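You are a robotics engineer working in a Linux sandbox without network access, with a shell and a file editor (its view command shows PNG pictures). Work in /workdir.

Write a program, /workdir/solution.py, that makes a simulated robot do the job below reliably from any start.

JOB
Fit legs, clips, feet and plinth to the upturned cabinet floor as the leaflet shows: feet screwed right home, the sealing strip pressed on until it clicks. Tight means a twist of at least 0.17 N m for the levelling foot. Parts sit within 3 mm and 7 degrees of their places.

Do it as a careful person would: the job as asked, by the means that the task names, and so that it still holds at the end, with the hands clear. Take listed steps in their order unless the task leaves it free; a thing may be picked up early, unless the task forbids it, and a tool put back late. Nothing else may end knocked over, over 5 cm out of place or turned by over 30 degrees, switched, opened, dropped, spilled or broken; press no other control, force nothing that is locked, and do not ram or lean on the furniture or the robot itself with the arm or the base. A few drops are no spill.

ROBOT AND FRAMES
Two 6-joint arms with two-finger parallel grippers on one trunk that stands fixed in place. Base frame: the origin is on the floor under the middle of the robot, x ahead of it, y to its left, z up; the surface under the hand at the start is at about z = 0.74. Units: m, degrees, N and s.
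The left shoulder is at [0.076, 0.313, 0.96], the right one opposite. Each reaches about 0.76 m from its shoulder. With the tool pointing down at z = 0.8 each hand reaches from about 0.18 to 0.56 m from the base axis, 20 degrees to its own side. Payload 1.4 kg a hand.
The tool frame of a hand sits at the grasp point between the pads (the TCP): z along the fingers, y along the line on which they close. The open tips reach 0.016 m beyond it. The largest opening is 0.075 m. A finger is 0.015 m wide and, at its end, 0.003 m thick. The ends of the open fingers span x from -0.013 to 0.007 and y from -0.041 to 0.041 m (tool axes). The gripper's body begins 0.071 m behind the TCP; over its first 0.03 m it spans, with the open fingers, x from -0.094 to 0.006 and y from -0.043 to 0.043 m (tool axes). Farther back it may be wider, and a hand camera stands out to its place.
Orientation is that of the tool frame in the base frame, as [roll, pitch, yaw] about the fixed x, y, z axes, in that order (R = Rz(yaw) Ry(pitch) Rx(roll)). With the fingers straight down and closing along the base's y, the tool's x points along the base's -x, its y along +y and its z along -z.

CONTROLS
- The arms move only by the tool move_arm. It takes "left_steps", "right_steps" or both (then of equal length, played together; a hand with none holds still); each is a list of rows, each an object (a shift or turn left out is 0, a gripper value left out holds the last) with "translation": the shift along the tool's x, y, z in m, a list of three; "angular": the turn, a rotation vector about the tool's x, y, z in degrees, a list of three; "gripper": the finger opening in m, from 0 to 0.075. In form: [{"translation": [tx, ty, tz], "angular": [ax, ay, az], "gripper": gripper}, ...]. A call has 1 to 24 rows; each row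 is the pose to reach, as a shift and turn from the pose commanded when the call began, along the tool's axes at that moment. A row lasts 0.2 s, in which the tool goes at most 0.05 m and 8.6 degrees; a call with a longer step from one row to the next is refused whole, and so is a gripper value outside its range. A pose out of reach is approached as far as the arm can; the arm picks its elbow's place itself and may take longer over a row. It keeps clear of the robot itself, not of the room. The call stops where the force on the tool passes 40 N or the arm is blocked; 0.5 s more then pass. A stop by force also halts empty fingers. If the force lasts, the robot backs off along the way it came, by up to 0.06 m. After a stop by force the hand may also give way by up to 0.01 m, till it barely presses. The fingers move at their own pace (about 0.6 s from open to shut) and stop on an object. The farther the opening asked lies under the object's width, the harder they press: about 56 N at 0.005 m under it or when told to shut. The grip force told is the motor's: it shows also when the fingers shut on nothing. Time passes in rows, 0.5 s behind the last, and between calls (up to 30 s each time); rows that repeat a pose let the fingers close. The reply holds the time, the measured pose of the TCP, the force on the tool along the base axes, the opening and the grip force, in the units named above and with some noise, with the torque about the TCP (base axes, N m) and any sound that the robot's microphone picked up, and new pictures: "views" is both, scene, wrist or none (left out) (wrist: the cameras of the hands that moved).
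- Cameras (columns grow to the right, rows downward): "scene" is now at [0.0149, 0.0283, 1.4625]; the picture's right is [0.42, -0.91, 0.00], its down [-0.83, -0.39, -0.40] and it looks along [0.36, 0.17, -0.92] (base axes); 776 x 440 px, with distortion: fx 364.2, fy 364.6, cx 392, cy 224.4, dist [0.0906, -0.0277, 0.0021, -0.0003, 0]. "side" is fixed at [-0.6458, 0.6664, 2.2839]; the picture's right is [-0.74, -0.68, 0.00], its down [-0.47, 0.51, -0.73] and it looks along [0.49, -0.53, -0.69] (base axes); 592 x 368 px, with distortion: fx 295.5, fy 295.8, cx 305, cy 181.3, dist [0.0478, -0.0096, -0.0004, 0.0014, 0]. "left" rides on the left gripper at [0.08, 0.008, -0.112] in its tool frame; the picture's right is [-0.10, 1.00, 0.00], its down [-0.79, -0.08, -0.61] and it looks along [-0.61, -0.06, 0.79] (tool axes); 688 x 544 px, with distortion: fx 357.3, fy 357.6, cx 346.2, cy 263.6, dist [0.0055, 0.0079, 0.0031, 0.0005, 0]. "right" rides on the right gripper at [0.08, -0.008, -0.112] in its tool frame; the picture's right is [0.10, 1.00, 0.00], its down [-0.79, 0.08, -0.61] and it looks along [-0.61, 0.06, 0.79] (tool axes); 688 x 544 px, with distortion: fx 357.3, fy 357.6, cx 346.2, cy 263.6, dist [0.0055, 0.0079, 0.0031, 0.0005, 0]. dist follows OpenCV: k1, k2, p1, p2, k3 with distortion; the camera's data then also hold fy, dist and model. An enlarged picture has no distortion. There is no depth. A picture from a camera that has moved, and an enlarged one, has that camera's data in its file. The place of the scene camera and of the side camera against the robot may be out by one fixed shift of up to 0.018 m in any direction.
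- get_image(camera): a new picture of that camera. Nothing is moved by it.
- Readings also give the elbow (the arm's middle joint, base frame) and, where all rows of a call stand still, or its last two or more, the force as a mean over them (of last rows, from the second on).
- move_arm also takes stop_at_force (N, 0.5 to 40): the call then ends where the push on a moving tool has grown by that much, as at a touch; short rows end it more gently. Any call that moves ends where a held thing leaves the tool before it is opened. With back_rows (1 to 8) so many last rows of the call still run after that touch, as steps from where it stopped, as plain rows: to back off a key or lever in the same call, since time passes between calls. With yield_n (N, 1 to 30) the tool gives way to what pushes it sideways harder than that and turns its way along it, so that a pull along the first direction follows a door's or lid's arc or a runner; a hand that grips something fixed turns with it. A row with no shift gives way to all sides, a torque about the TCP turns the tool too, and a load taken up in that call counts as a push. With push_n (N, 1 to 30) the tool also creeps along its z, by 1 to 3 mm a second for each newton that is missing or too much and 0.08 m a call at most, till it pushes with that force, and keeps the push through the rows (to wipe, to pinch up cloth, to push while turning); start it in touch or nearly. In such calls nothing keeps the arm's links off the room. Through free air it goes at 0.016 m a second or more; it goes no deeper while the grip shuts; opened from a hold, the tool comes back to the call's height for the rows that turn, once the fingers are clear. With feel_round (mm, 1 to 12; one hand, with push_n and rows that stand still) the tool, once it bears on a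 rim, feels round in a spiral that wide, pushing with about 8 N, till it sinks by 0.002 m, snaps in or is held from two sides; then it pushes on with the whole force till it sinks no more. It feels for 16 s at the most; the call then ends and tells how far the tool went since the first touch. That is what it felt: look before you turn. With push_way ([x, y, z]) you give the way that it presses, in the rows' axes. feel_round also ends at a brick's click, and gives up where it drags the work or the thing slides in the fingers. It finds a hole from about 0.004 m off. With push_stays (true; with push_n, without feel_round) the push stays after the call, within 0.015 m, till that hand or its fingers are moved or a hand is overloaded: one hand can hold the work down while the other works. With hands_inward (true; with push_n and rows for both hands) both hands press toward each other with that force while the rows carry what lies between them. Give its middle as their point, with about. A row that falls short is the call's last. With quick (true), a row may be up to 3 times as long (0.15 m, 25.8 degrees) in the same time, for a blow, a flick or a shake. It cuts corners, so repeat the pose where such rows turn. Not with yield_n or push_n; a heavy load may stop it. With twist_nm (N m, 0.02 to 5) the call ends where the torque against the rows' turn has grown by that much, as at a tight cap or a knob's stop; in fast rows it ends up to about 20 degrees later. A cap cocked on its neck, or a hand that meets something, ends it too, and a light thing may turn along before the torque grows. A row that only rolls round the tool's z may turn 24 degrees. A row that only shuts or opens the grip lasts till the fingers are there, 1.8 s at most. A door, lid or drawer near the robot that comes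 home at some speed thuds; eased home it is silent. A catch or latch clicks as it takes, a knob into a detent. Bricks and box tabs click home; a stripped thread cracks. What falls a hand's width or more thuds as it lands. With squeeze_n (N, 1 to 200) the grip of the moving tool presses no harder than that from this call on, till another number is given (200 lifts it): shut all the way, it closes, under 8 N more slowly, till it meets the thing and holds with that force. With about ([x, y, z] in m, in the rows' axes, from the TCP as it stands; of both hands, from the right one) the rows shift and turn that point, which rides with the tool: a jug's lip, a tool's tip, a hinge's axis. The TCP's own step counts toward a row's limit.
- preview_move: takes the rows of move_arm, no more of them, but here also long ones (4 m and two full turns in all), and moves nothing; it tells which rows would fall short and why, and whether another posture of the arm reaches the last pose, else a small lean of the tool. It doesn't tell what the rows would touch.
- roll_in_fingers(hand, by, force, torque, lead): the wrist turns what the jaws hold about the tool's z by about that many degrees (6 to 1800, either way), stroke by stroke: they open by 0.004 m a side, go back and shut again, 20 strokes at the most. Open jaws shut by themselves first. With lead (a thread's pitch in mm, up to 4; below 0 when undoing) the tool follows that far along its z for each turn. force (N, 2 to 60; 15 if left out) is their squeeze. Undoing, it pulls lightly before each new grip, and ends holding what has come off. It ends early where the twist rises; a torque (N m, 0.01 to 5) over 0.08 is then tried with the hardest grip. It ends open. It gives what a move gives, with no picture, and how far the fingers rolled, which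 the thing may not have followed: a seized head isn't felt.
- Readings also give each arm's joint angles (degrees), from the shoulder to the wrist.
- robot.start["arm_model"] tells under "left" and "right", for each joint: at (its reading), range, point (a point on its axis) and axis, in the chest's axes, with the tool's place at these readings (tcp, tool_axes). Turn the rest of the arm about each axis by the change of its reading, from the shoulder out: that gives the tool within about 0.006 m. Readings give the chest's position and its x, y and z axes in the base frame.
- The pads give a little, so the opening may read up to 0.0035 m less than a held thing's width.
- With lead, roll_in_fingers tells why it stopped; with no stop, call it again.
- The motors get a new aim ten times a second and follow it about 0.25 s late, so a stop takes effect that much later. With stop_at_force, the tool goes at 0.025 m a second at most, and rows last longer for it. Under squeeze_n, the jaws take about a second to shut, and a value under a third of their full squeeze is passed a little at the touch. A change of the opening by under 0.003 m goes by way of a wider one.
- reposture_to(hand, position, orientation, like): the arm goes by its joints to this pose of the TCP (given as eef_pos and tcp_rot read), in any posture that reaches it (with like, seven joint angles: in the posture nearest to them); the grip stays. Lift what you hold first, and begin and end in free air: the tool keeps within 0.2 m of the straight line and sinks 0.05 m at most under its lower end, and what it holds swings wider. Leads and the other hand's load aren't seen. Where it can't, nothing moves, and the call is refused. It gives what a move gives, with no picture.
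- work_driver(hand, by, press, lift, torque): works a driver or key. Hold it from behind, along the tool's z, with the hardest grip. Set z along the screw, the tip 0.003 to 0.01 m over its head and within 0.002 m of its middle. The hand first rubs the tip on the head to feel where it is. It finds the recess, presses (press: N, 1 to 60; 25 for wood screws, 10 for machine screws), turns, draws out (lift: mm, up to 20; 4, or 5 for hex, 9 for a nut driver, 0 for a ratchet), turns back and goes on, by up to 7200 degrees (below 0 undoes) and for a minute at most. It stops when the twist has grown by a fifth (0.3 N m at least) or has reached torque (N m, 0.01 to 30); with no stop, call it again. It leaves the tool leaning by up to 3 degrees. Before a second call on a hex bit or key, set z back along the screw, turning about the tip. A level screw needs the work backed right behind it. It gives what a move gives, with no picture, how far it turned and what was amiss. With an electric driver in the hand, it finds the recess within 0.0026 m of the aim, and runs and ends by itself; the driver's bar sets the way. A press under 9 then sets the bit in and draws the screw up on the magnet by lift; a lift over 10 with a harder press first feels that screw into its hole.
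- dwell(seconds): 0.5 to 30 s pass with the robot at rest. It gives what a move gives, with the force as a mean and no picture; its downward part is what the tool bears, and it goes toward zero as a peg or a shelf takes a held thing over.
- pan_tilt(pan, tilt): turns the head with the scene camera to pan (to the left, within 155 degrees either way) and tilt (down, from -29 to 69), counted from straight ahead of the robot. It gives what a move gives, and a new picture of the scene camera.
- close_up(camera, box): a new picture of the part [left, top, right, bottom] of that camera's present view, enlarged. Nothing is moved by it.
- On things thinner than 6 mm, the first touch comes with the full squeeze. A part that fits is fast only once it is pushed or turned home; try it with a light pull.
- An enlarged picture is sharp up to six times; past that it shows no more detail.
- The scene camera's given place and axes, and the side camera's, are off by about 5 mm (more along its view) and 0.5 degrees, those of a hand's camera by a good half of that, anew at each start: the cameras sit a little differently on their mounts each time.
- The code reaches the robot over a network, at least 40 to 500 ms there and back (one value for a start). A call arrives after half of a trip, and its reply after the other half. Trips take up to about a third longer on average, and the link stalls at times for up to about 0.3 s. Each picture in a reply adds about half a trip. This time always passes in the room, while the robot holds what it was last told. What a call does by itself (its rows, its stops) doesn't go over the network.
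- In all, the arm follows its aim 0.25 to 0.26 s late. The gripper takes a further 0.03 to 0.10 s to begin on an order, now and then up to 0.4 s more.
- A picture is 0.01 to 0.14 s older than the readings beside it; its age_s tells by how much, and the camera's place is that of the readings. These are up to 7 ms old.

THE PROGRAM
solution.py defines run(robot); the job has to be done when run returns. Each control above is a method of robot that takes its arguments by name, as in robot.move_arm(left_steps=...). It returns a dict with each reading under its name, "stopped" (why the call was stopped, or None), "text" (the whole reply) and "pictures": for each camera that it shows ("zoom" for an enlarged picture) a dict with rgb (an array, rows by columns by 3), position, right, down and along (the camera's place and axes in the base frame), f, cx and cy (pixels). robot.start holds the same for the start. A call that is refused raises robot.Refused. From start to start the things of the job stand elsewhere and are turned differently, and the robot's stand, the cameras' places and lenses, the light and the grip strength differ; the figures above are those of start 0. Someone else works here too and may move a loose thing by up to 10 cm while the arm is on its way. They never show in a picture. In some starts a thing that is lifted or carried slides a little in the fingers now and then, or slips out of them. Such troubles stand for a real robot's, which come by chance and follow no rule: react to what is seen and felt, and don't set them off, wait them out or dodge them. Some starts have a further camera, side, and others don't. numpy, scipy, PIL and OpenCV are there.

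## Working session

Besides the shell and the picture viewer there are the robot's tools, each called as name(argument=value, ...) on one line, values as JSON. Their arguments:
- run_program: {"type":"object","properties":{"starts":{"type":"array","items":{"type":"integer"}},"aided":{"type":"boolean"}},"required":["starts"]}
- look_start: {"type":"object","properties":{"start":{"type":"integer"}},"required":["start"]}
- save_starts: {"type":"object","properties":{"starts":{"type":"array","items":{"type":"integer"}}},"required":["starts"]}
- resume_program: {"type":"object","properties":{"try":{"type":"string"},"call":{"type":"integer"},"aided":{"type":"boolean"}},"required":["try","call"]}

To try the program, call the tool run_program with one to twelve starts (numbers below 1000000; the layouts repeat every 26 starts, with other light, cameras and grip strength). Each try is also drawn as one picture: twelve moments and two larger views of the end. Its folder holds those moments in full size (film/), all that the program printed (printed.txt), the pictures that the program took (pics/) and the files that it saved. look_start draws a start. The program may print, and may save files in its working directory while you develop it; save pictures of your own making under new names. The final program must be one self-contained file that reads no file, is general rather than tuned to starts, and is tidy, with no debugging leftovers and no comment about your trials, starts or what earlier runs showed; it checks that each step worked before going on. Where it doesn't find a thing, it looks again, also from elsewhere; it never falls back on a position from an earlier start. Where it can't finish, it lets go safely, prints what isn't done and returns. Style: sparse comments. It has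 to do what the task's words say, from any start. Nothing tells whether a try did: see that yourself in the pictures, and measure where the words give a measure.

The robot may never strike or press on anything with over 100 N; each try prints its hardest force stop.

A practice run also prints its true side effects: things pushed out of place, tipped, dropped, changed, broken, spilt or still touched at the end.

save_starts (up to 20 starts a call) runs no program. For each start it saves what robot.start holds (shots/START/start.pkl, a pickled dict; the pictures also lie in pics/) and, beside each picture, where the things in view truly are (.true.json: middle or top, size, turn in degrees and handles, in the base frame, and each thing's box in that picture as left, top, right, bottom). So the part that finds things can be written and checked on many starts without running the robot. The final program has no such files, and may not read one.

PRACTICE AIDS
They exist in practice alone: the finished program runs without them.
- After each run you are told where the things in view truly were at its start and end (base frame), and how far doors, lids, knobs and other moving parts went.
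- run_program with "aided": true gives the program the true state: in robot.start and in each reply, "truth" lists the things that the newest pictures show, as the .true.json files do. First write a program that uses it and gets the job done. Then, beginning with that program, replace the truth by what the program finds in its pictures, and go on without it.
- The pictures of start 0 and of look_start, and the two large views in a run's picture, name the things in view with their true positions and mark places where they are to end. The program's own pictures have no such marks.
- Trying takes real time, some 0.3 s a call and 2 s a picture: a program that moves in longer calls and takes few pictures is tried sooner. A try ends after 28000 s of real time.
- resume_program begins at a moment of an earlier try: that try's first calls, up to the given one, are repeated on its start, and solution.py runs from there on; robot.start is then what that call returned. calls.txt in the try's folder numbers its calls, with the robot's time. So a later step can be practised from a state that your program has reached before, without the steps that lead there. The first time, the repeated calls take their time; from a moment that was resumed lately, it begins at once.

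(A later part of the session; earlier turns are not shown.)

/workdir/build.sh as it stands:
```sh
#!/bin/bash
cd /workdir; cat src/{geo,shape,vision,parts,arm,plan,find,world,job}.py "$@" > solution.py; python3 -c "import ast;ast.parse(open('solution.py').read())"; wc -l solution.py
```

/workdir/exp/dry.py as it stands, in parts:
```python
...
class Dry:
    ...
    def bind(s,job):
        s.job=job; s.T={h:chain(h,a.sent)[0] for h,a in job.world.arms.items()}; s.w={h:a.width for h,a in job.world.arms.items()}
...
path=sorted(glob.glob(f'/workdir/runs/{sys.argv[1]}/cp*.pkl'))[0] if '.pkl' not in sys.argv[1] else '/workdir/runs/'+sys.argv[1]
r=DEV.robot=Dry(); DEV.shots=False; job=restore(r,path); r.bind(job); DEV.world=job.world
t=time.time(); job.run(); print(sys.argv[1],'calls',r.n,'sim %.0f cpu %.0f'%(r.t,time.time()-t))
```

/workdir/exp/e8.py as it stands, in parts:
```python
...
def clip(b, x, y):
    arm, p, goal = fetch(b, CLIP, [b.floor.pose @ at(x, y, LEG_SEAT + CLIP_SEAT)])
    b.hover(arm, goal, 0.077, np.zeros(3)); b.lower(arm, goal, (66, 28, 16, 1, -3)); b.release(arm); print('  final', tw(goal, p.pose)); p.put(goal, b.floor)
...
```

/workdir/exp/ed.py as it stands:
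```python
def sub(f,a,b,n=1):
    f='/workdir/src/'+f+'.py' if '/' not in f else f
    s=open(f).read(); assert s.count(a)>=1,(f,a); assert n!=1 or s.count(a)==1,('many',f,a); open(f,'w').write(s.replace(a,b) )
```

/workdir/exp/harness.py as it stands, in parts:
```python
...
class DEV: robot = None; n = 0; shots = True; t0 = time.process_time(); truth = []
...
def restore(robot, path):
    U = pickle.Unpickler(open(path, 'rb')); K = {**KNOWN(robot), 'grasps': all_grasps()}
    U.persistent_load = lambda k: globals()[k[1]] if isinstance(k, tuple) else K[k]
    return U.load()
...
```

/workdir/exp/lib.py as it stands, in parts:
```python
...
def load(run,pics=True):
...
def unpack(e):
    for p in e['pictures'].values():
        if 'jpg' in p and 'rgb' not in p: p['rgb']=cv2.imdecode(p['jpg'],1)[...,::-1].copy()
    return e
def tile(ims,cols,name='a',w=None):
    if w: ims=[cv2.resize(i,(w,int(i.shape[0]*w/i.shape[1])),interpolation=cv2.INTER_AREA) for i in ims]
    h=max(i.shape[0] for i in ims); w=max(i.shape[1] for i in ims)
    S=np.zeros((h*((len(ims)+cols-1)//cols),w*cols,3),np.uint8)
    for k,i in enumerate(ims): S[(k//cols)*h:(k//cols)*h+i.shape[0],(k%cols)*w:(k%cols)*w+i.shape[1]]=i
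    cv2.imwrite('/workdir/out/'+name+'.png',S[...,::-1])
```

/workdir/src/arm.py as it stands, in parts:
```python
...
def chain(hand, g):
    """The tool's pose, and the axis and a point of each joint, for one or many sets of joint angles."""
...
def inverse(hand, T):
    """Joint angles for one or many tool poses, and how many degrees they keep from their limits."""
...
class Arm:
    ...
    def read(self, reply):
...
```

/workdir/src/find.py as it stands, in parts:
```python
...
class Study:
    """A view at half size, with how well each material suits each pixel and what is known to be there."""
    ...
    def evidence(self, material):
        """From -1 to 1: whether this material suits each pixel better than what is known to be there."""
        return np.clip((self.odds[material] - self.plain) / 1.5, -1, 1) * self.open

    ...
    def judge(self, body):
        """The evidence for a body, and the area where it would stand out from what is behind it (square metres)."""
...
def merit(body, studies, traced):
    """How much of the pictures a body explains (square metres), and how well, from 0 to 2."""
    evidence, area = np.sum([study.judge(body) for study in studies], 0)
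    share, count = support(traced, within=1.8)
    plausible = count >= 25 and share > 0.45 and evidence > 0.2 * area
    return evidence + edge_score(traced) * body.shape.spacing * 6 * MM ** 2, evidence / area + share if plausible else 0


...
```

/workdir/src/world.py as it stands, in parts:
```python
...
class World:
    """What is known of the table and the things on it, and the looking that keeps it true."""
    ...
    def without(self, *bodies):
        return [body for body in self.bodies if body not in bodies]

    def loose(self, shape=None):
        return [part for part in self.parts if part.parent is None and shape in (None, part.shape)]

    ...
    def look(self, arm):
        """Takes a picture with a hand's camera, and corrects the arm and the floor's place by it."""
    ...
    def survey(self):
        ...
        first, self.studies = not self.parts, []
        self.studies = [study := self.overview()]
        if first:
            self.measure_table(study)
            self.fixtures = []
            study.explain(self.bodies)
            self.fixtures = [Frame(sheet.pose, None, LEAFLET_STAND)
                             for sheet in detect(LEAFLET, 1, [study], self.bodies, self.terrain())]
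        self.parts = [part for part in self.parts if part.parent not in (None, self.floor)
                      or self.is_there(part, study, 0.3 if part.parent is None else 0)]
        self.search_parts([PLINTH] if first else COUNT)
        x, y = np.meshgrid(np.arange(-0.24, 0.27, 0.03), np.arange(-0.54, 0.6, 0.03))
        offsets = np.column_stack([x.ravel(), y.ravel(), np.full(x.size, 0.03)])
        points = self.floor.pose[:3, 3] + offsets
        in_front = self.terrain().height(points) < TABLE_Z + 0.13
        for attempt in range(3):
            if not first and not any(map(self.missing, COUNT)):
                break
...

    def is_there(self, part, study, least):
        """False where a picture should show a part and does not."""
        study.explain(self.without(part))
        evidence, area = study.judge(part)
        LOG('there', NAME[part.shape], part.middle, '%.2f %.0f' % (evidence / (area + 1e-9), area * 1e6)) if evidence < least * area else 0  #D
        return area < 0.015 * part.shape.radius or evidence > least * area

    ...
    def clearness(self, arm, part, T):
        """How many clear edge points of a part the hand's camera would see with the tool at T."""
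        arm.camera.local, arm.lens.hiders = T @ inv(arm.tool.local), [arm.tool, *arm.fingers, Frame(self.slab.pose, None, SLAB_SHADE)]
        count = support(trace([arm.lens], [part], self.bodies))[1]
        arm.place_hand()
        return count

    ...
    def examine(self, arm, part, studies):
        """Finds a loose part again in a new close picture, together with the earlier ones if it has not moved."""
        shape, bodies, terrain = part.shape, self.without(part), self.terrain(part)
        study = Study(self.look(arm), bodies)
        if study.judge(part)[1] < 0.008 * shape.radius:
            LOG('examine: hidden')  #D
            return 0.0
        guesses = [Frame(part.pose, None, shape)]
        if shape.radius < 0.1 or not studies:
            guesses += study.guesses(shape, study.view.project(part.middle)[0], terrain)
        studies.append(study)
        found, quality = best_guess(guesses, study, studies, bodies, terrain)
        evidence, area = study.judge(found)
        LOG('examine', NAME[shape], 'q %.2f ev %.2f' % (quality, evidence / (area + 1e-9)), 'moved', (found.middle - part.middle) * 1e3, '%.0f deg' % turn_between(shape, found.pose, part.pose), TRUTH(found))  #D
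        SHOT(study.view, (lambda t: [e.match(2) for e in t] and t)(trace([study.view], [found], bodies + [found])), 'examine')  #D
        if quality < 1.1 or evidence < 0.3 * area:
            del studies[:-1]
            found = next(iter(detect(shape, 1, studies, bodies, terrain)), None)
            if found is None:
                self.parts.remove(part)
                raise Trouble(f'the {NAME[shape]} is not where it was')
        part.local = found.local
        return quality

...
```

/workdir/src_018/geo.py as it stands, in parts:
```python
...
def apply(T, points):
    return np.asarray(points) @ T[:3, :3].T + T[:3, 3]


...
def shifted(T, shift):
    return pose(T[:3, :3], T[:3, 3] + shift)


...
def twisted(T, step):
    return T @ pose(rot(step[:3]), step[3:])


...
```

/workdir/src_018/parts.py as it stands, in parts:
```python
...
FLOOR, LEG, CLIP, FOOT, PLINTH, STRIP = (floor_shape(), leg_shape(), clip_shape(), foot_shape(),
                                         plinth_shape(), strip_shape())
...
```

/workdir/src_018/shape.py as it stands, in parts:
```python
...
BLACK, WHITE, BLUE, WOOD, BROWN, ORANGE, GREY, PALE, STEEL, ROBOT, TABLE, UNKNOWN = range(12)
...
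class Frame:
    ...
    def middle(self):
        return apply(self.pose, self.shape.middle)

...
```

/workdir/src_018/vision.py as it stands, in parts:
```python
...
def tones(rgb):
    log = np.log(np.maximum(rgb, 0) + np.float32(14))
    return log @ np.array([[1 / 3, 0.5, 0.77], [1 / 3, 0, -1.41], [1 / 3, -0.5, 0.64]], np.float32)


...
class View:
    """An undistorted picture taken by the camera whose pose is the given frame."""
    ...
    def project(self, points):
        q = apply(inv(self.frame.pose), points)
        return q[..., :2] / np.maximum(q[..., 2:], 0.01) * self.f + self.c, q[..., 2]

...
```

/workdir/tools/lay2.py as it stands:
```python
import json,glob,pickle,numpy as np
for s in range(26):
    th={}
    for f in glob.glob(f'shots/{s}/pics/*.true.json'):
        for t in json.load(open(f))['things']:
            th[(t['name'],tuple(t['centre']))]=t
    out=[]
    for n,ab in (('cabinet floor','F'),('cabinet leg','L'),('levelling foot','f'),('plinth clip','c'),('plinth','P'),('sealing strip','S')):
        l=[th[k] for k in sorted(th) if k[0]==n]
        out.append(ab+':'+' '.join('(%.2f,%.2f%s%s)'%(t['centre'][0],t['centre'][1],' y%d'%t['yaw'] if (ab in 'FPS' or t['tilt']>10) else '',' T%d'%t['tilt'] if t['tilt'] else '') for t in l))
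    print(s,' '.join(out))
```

```bash
cd /workdir && cat >> exp/lib.py <<'EOF'
def at_call(run,n):
    """job restored from the last checkpoint before call n, and the log"""
    L=load(run,False); cps=[p for p in sorted(glob.glob(f'/workdir/runs/{run}/cp*.pkl')) if int(p[-8:-4])<=n]
    class R: pass
    r=R(); r.n=int(cps[-1][-8:-4]); r.last=L[r.n]; r.truth=[]; r.floor=None; r.Refused=KeyError
    job=restore(r,cps[-1]); DEV.robot=r; DEV.shots=False; DEV.world=job.world
    for h,a in job.world.arms.items():
        if not hasattr(a,'lens'): a.lens=View(unpack(L[0])['pictures'][h],a.camera)
    return job,L,r
def feed(job,L,r,n):
    """plays the logged arm readings up to call n; returns the arm that moved last"""
    arm=None
    while r.n<n:
        r.n+=1; e=L[r.n]
        if 't' in e: r.last=e
        if e.get('truth') and e['pictures']: r.truth=e['truth']; r.floor=next((t for t in e['truth'] if t['name']=='cabinet floor'),r.floor)
        for h,a in job.world.arms.items():
            if h+'_steps' in e['kw']:
                st=e['kw'][h+'_steps'][-1]; a.sent=inverse(h,twisted(chain(h,a.sent)[0],np.r_[np.radians(st['angular']),st['translation']]))[0]; a.goal=a.sent
                a.read(unpack(e) if r.n==n else {**e,'pictures':{}}); arm=a
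    return arm
EOF
cat > /tmp/t.py <<'EOF'
exec(open('/workdir/exp/lib.py').read())
job,L,r=at_call('018_start12',93); w=job.world; part=w.loose(LEG)[0]; st=[]
for n in (94,95,96):
    arm=feed(job,L,r,n); w.examine(arm,part,st); print(w.clearness(arm,part,arm.pose))
job,L,r=at_call('018_start11',25); w=job.world
for n in (26,33):
    arm=feed(job,L,r,n); T=arm.pose; w.look(arm); print([w.clearness(arm,arm.load,shifted(T,np.array([x,y,0])*0.055)) for x,y in [(0,0),(1,0),(.7,.7),(0,1),(-.7,.7),(-1,0),(-.7,-.7),(0,-1),(.7,-.7)]])
EOF
python3 /tmp/t.py
```

```text
[94 189] look right sup 0.87 196 floor 0.86 145 cam [-0.09  0.35 -0.05  1.5   0.72  0.23] floor [-0.01 -0.02  0.02]
[94 189] examine leg q 1.34 ev 0.45 moved [-0.56  0.76  1.23] 2 deg truth: d [-1. -1. -1.] tilt 0/1
68
[95 192] look right sup 0.96 113 floor 0.95 78 cam [-0.12  0.15 -0.03  0.55 -0.8  -0.21] floor [-0.02 -0.13  0.02]
[95 192] examine leg q 1.48 ev 0.77 moved [-0.31 -0.39 -1.05] 1 deg truth: d [-1. -0.  1.] tilt 0/0
48
[96 196] look right sup 0.94 186 floor 0.92 143 cam [-0.02  0.05 -0.11  0.18  0.16  0.2 ] floor [-0.02 -0.01  0.02]
[96 196] examine leg q 1.32 ev 0.28 moved [ 0.09 -0.09 -0.79] 1 deg truth: d [-1.  0.  1.] tilt 0/0
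69
[26 82] look left sup 0.96 234 floor 0.97 170 cam [-0.05  0.08  0.04  0.38  0.31 -0.66] floor [-0.    0.03  0.07]
[32, 43, 49, 51, 41, 29, 35, 48, 49]
[33 91] look left sup 0.92 223 floor 0.90 162 cam [ 0.11  0.08  0.06  0.12 -0.43 -0.07] floor [-0.01  0.12 -0.  ]
[28, 45, 47, 50, 33, 27, 32, 50, 47]
```

```bash
cd /workdir && cat > /tmp/t.py <<'EOF'
exec(open('/workdir/exp/lib.py').read())
ims=[]
def show(run,cp,n,shape,near):
    job,L,r=at_call(run,cp); w=job.world; part=min(w.loose(shape),key=lambda p:np.linalg.norm(p.middle[:2]-near))
    arm=feed(job,L,r,n); s=Study(w.look(arm),w.without(part)); e=s.evidence(BLACK)
    im=np.stack([np.clip(-e,0,1),np.clip(e,0,1),0*e],-1)*255
    best=s.odds.astype(np.float32)[:ROBOT].argmax(0)
    pal=np.array([[0,0,0],[255,255,255],[0,0,255],[230,200,120],[130,70,20],[255,120,0],[150,150,150],[200,255,200],[0,200,200]],np.uint8)
    ims.extend([cv2.resize(s.view.rgb,(516,408)),cv2.resize(im.astype(np.uint8),(516,408)),cv2.resize(pal[best],(516,408))])
    t=s.view.tones[2]; px=(s.view.project(apply(part.pose,np.array([[0,0,.03],[0,0,.06],[0,0,.09]])))[0]/2).astype(int); print([t[y,x] for x,y in px], [s.odds[:,y,x].astype(float).round(1) for x,y in px], s.judge(part))
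show('018_start12',93,96,LEG,(0.38,-0.12)); show('018_start19',18,19,LEG,(0.44,0.48))
tile(ims,3)
EOF
python3 /tmp/t.py
```

```text
[96 196] look right sup 0.92 184 floor 0.91 142 cam [-0.1   0.36 -0.18  1.77  0.41  0.26] floor [-0.02 -0.03  0.03]
[array([ 3.57,  0.26, -0.01], dtype=float32), array([3.67, 0.25, 0.01], dtype=float32), array([4.81, 0.1 , 0.03], dtype=float32)] [array([ 4. ,  0.4, -4.7,  5.6,  3.1, -0.5,  4.4,  0.4,  4.1,  2.2, -3.7,  3. ]), array([ 4.8,  1.1, -4.5,  4.4,  3.6, -0.5,  5.3,  1. ,  5.2,  2.8, -3.5,  3. ]), array([ 7.6,  8.1, -1.7, -0.5, -1. , -2.5,  9.4,  8.3,  8.3,  6.1,  1.1,  3.6])] (0.0004989865100342958, 0.0018190223761293852)
[19 69] look left sup 0.96 54 floor 0.00 0 cam [ 0.05 -0.04  0.05 -0.71 -0.09 -1.02] floor [0. 0. 0.]
[array([ 4.24,  0.06, -0.03], dtype=float32), array([ 4.6 ,  0.04, -0.03], dtype=float32), array([ 4.89,  0.05, -0.03], dtype=float32)] [array([ 8.1,  7.4, -1.2, -0.5, -0.5, -2.7,  7.1,  6.7,  7.8,  6.8,  1.1,  3.6]), array([ 8.2,  7.9, -1.3, -0.8, -1. , -2.6,  8.2,  7.6,  8.1,  6.5,  1.3,  3.6]), array([ 7.9,  8.1, -1.6, -0.6, -0.9, -2.5,  8.9,  8.1,  8.4,  6.3,  1.2,  3.6])] (0.00040417497441800796, 0.0012862656442855116)
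```

View /workdir/out/a.png

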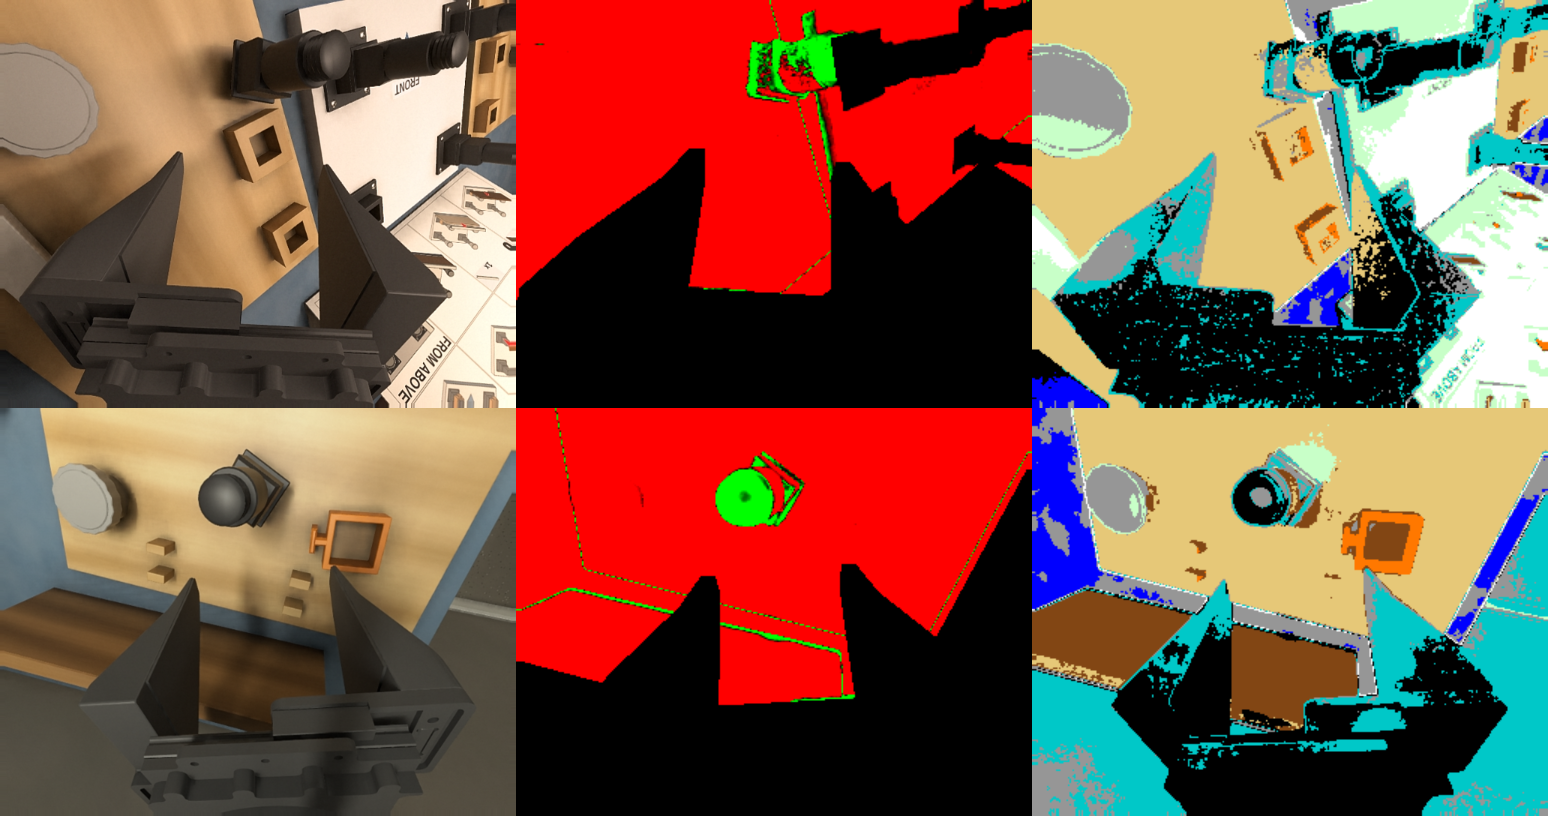

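```bash
cd /workdir && cat > /tmp/e.py <<'EOF'
exec(open('/workdir/exp/ed.py').read())
sub('world', "if quality < 1.1 or evidence < 0.3 * area:", "if quality < 0.9 or evidence < 0.1 * area:")
sub('find', "evidence > 0.2 * area", "evidence > 0.1 * area")
sub('world', "self.parts = [part for part in self.parts if part.parent not in (None, self.floor)\n                      or self.is_there(part, study, 0.3 if part.parent is None else 0)]",
 "self.parts = [part for part in self.parts if part.parent not in (None, self.floor) or self.is_there(part, study)]")
sub('world', "def is_there(self, part, study, least):", "def is_there(self, part, study):")
sub('world', "if evidence < least * area else 0", "if evidence < 0.3 * area else 0")
sub('world', "or evidence > least * area", "or evidence > 0")
sub('/workdir/exp/dry.py', "r.bind(job);", "r.bind(job); World.clearness=lambda *a:1;")
EOF
python3 /tmp/e.py; python3 exp/dry.py 018_start11 q 2>&1 | tail; python3 exp/dry.py 018_start12 q 2>&1 | tail; ./build.sh exp/dev.py exp/harness.py; free -m
```

```text
Trouble: no way to take up the foot
[358 694] TROUBLE no way to take up the foot <- advance:201 fetch:222
[361 699] FETCH foot [0.55 0.66 0.76] left cost inf
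Trouble: no way to take up the foot
[362 702] TROUBLE no way to take up the foot <- advance:201 fetch:222
[365 707] FETCH foot [0.55 0.66 0.76] left cost inf
Trouble: no way to take up the foot
[366 710] TROUBLE no way to take up the foot <- advance:201 fetch:222
Not done: foot, plinth, sealing strip
018_start11 calls 367 sim 713 cpu 15
   !!! out of range right [ 27.97  56.62  20.02  87.71  19.81 -74.82] ['send', 'grip', 'recover', 'stand_back', 'run', '<module>']
   !!! out of range right [ 27.89  58.92  14.3   88.3   19.42 -74.23] ['send', 'follow', 'line', 'withdraw', 'recover', 'stand_back']
   !!! out of range right [ 25.36  54.58  20.4   87.67  18.14 -69.17] ['send', 'travel', 'park', 'stand_back', 'run', '<module>']
Trouble: the right arm stopped: out of reach
   !!! out of range right [ 25.36  54.58  20.4   87.67  18.14 -69.17] ['send', 'grip', 'recover', 'stand_back', 'run', '<module>']
   !!! out of range right [ 25.28  57.07  14.3   88.31  17.75 -68.58] ['send', 'follow', 'line', 'withdraw', 'recover', 'stand_back']
   !!! out of range right [ 22.76  52.56  20.83  87.63  16.5  -63.56] ['send', 'travel', 'park', 'stand_back', 'run', '<module>']
Trouble: the right arm stopped: out of reach
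Not done: foot, plinth, sealing strip
018_start12 calls 419 sim 767 cpu 14
2443 solution.py
               total        used        free      shared  buff/cache   available
Mem:            3984         372        3459          13         376        3612
Swap:              0           0           0
```

```bash
cd /workdir && python3 exp/dry.py 018_start12 q 2>&1 | head -12 | cut -c1-200; python3 exp/why.py 018_start11 "0.55,0.66"; python3 tools/lay2.py | head -40
```

```text
[100 160] FETCH clip [ 0.23 -0.22  0.76] right cost 24.8
[110 182] DELIVER clip right [('insert', inf), ('set_down', 20.4), ('hand_over', 26.0)]
[117 194] FETCH clip [ 0.33 -0.16  0.76] right cost 14.4
[157 256] SCREW left 234 tilt 0
[228 412] SCREW right 234 tilt 0
[303 580] SCREW left 162 tilt 20
   !!! out of range right [  43.63   68.52   19.11   81.91   29.9  -108.86] ['send', 'follow', 'line', 'withdraw', 'release', 'insert']
[383 745] SCREW left 108 tilt 40
   !!! out of range right [  41.08   64.96   23.23   81.76   28.49 -103.6 ] ['send', 'travel', 'park', 'screw', 'screw', 'advance']
Trouble: the right arm stopped: out of reach
[384 746] TROUBLE the right arm stopped: out of reach <- advance:199 screw:36 screw:422 park:74 travel:70 send:222
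   !!! out of range right [  41.08   64.96   23.23   81.76   28.49 -103.6 ] ['send', 'grip', 'recover', 'run', '<module>']
foot [0.55 0.66 0.76] axes
 [[ 0.99  0.15  0.01]
 [-0.15  0.99 -0.01]
 [-0.01  0.01  1.  ]] slab [ -0.1   -0.07   0.    10.45 -13.07  -1.46]
left reach 69 head 912 level 37 r&h 69 r&l 0 h&l 37 cost 0
    [-5.46  1.46 31.66] z [ 0.64 -0.27 -0.72] y [-0.4  -0.92 -0.01] room 2 head 38 lev 7 [  51.   86.   28.   50.   40. -110.]
    [-2.05  0.55 26.12] z [ 0.64 -0.27 -0.72] y [-0.4  -0.92 -0.01] room 1 head 38 lev 7 [  51.   87.   26.   50.   40. -111.]
    [-3.86  1.04 32.93] z [ 0.45 -0.19 -0.87] y [-0.4  -0.92 -0.01] room -17 head 38 lev -1 [  48.   89.   14.   66.   26. -110.]
    [-1.45  0.39 26.6 ] z [ 0.45 -0.19 -0.87] y [-0.4  -0.92 -0.01] room -18 head 38 lev -4 [  48.   89.   14.   65.   26. -110.]
right reach 0 head 912 level 37 r&h 0 r&l 0 h&l 37 cost 0
    [-2.   -7.46 28.07] z [ 0.38  0.89 -0.25] y [ 0.92 -0.4  -0.01] room -640 head 38 lev -16 [ 62. 102.  14.  -9.  -5. 179.]
    [-1.79 -6.69 30.  ] z [ 0.34  0.8  -0.49] y [ 0.92 -0.4  -0.01] room -647 head 38 lev -16 [ 62.  97.  14.  10.  -5. 178.]
    [-0.78 -2.9  24.  ] z [0.4  0.92 0.01] y [-0.92  0.4   0.01] room -649 head 38 lev -14 [ 62. 100.  14. -23.  -5.  -0.]
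    [-3.86 -6.69 28.07] z [ 0.6   0.76 -0.25] y [ 0.78 -0.62 -0.01] room -649 head 38 lev -16 [  65.  101.   14.   -9.   13. -177.]
0 F:(0.35,0.27 y-88) L:(0.28,0.04 T4) (0.41,0.44 y108 T101) (0.47,0.01) (0.53,0.56) f:(0.20,0.00) (0.32,0.72) (0.35,-0.20) (0.36,0.60) c:(0.20,0.08 y91 T26) (0.21,0.58) P:(0.32,0.66 y-179) S:(0.31,-0.14 y1)
1 F:(0.49,0.16 y-90) L:(0.41,-0.01 y110 T100) (0.57,0.46 y-47 T94) (0.59,-0.07) (0.73,0.41 y-7 T94) f:(0.29,0.23) (0.29,-0.10 y-94 T70) (0.29,0.47 y68 T70) (0.50,-0.33) c:(0.39,0.35) (0.41,-0.14) P:(0.46,0.63 y75 T4) S:(0.50,-0.26 y0)
2 F:(0.40,0.26 y-90) L:(0.33,0.07) (0.33,0.61) (0.43,0.44 y-89 T100) (0.44,-0.02 y-95 T94) f:(0.26,0.62) (0.28,-0.08) (0.46,0.60) (0.46,-0.19 y-81 T24) c:(0.21,0.08 y-26 T17) (0.22,0.56) P:(0.41,0.79 y163 T90) S:(0.38,-0.14 y0)
3 F:(0.41,0.18 y-93) L:(0.36,-0.15) (0.44,0.39) (0.56,0.02 y-20 T94) (0.56,0.34 y-149 T88) f:(0.38,0.53) (0.47,-0.15) (0.53,0.50) (0.58,-0.18) c:(0.24,0.42) (0.34,-0.04) P:(0.36,0.66 y-154 T6) S:(0.38,-0.28 y157)
4 F:(0.42,0.15 y-90) L:(0.34,-0.12) (0.39,0.31 y144 T81) (0.49,-0.11) (0.49,0.45 y-159 T94) f:(0.33,-0.18) (0.33,0.39) (0.46,-0.18) (0.58,0.43) c:(0.21,0.45 y-57 T25) (0.26,-0.07) P:(0.35,0.64 y-89 T4) S:(0.32,-0.27 y-12)
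5 F:(0.44,0.20 y-91) L:(0.45,-0.01) (0.47,0.37 y-84 T94) (0.54,-0.01) (0.62,0.50) f:(0.24,0.53 y-137 T70) (0.48,-0.11) (0.54,0.48) (0.58,-0.11) c:(0.35,-0.03) (0.36,0.48) P:(0.41,0.74 y-10 T90) S:(0.43,-0.22 y174)
6 F:(0.45,0.24 y-89) L:(0.40,0.45) (0.44,-0.01) (0.50,-0.03 T4) (0.60,0.48) f:(0.38,0.02) (0.40,0.54) (0.41,-0.07) (0.52,0.58) c:(0.29,-0.09) (0.30,0.52) P:(0.47,0.75 y173 T90) S:(0.41,-0.21 y-175)
7 F:(0.35,0.15 y-88) L:(0.28,0.35) (0.31,-0.06) (0.43,0.43 y12 T94) (0.45,-0.13) f:(0.32,0.46) (0.39,-0.31 y75 T24) (0.52,-0.12) (0.56,0.42 y133 T180) c:(0.21,0.36) (0.28,-0.20) P:(0.33,0.55 y180) S:(0.34,-0.26 y2)
8 F:(0.46,0.15 y-93) L:(0.51,-0.07) (0.57,0.44 y-171 T94) (0.60,0.49) (0.68,-0.11) f:(0.42,0.49) (0.44,0.38) (0.51,-0.16) (0.64,-0.25) c:(0.34,0.38) (0.39,-0.15) P:(0.48,0.56 y-177) S:(0.41,-0.27 y23)
9 F:(0.41,0.21 y88) L:(0.39,0.41) (0.41,0.05 y-168 T80) (0.48,0.53) (0.49,-0.06 y56 T94) f:(0.39,0.68) (0.39,0.51) (0.42,-0.25) (0.63,-0.12) c:(0.31,0.43) (0.36,-0.04) P:(0.42,0.60 y180) S:(0.44,-0.19 y2)
10 F:(0.46,0.15 y-92) L:(0.47,-0.01 y78 T103) (0.48,0.37 T4) (0.59,-0.05) (0.62,0.48) f:(0.25,0.30) (0.38,-0.17) (0.56,-0.17) (0.58,0.38) c:(0.28,-0.07) (0.34,0.48) P:(0.50,0.58 y77) S:(0.46,-0.28 y-18 T12)
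11 F:(0.55,0.21 y-90) L:(0.46,-0.04) (0.46,0.40) (0.58,-0.07) (0.64,0.45) f:(0.32,0.02 y-41 T23) (0.40,0.53) (0.58,-0.24) c:(0.34,0.44 y-2 T21) (0.39,-0.12) P:(0.51,0.61 y-177) S:(0.52,-0.19 y7)
12 F:(0.47,0.10 y-90) L:(0.37,-0.11) (0.44,-0.16 T5) (0.45,0.34) (0.59,0.30) f:(0.35,-0.23) (0.39,0.56) (0.46,-0.34) (0.46,0.45) c:(0.22,-0.22 y146 T21) (0.32,0.42) P:(0.42,0.50 y180) S:(0.41,-0.29 y4)
13 F:(0.45,0.17 y-92) L:(0.47,-0.07 y78 T76) (0.49,0.45 y92 T100) (0.61,-0.08) (0.64,0.42) f:(0.31,-0.25) (0.36,-0.03) (0.41,0.50) (0.49,0.49) c:(0.34,-0.12) (0.36,0.43) P:(0.52,0.60 y175) S:(0.51,-0.25 y19)
14 F:(0.50,0.12 y-92) L:(0.41,0.39) (0.45,-0.15) (0.58,0.41) (0.64,-0.08) f:(0.48,-0.36) (0.49,0.42) (0.68,-0.15) c:(0.31,0.29 y-156 T18) (0.33,-0.20) P:(0.47,0.51 y-179) S:(0.47,-0.28 y0)
15 F:(0.44,0.10 y-174) L:(0.40,-0.14) (0.46,0.25 y76 T71) (0.58,0.31) (0.67,-0.13 y89 T94) f:(0.48,0.32) (0.51,-0.20) (0.61,0.47 y100 T70) (0.62,-0.19 y136 T70) c:(0.31,0.39) (0.37,-0.20) P:(0.41,0.61 y5 T90) S:(0.41,-0.39 y-5 T180)
16 F:(0.43,0.21 y-91) L:(0.40,0.43) (0.46,0.06 y-29 T83) (0.58,-0.04) (0.58,0.52) f:(0.23,-0.17) (0.23,0.57) (0.30,-0.10) (0.57,0.58 y-95 T70) c:(0.28,0.01) (0.30,0.48) P:(0.38,0.71 y20) S:(0.44,-0.23 y157 T11)
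17 F:(0.40,0.25 y-89) L:(0.37,-0.01 T5) (0.44,0.41 y-15 T80) (0.46,0.05) (0.49,0.53) f:(0.37,0.75) (0.42,0.55) (0.57,-0.02) (0.58,-0.10) c:(0.21,0.03 y-84 T23) (0.30,0.57) P:(0.38,0.65 y180) S:(0.37,-0.16 y154)
18 F:(0.50,0.23 y-92) L:(0.44,0.47) (0.46,-0.13 y62 T94) (0.52,-0.06 y-96 T94) (0.59,0.49) f:(0.49,0.56) (0.50,-0.16) (0.62,0.56) (0.67,-0.06) c:(0.31,0.44 y102 T20) (0.40,-0.04) P:(0.38,0.70 y-85 T4) S:(0.53,-0.27 y-172 T180)
19 F:(0.51,0.17 y-88) L:(0.43,0.49) (0.56,0.00 y3 T81) (0.63,-0.03) (0.67,0.45) f:(0.28,0.33) (0.35,-0.14) (0.54,-0.13) (0.56,0.51) c:(0.36,0.51) (0.40,-0.06) P:(0.50,0.64 y0) S:(0.48,-0.21 y-175)
20 F:(0.40,0.21 y-90) L:(0.33,0.02) (0.45,0.42 y3 T21) (0.48,0.42) (0.52,-0.01) f:(0.20,0.29) (0.24,-0.01) (0.33,-0.08) (0.51,0.50) c:(0.25,0.49) (0.26,-0.10) P:(0.38,0.57 y2) S:(0.37,-0.23 y36 T7)
21 F:(0.50,0.16 y-87) L:(0.56,-0.06 y140 T71) (0.56,0.46) (0.68,-0.10) (0.68,0.41) f:(0.41,0.49) (0.41,0.61) (0.47,-0.33) (0.52,-0.17) c:(0.38,0.39) (0.44,-0.09) P:(0.45,0.56 y-175) S:(0.52,-0.26 y-180)
22 F:(0.47,0.19 y171) L:(0.46,0.53) (0.49,-0.07) (0.59,-0.07) (0.62,0.43) f:(0.29,-0.01 y49 T22) (0.49,0.66) (0.52,0.42) (0.68,-0.10) c:(0.31,0.40) (0.38,-0.11) P:(0.46,0.59 y179) S:(0.40,-0.25 y-149)
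23 F:(0.36,0.16 y-89) L:(0.30,0.42 T5) (0.34,0.01 y1 T82) (0.44,-0.07) (0.56,0.50 y55 T94) f:(0.27,-0.04) (0.30,-0.15) (0.38,0.63 y90 T24) (0.39,0.47) c:(0.20,0.42) (0.20,-0.05) P:(0.34,0.58 y171) S:(0.35,-0.26 y-14)
24 F:(0.34,0.26 y-90) L:(0.25,0.47 y-64 T94) (0.28,0.00) (0.39,0.07) (0.40,0.42 y87 T78) f:(0.29,-0.21) (0.33,0.74) (0.48,0.02) (0.52,0.59) c:(0.18,0.02) (0.20,0.58) P:(0.33,0.65 y180) S:(0.26,-0.12 y-176)
25 F:(0.51,0.26 y-92) L:(0.39,0.01) (0.40,0.43 y-77 T100) (0.58,0.04) (0.66,0.41 y-163 T92) f:(0.36,0.61) (0.52,-0.21) (0.62,-0.10) (0.63,0.55) c:(0.27,0.04) (0.34,0.49) P:(0.49,0.77 y1 T90) S:(0.41,-0.11 y176)
```

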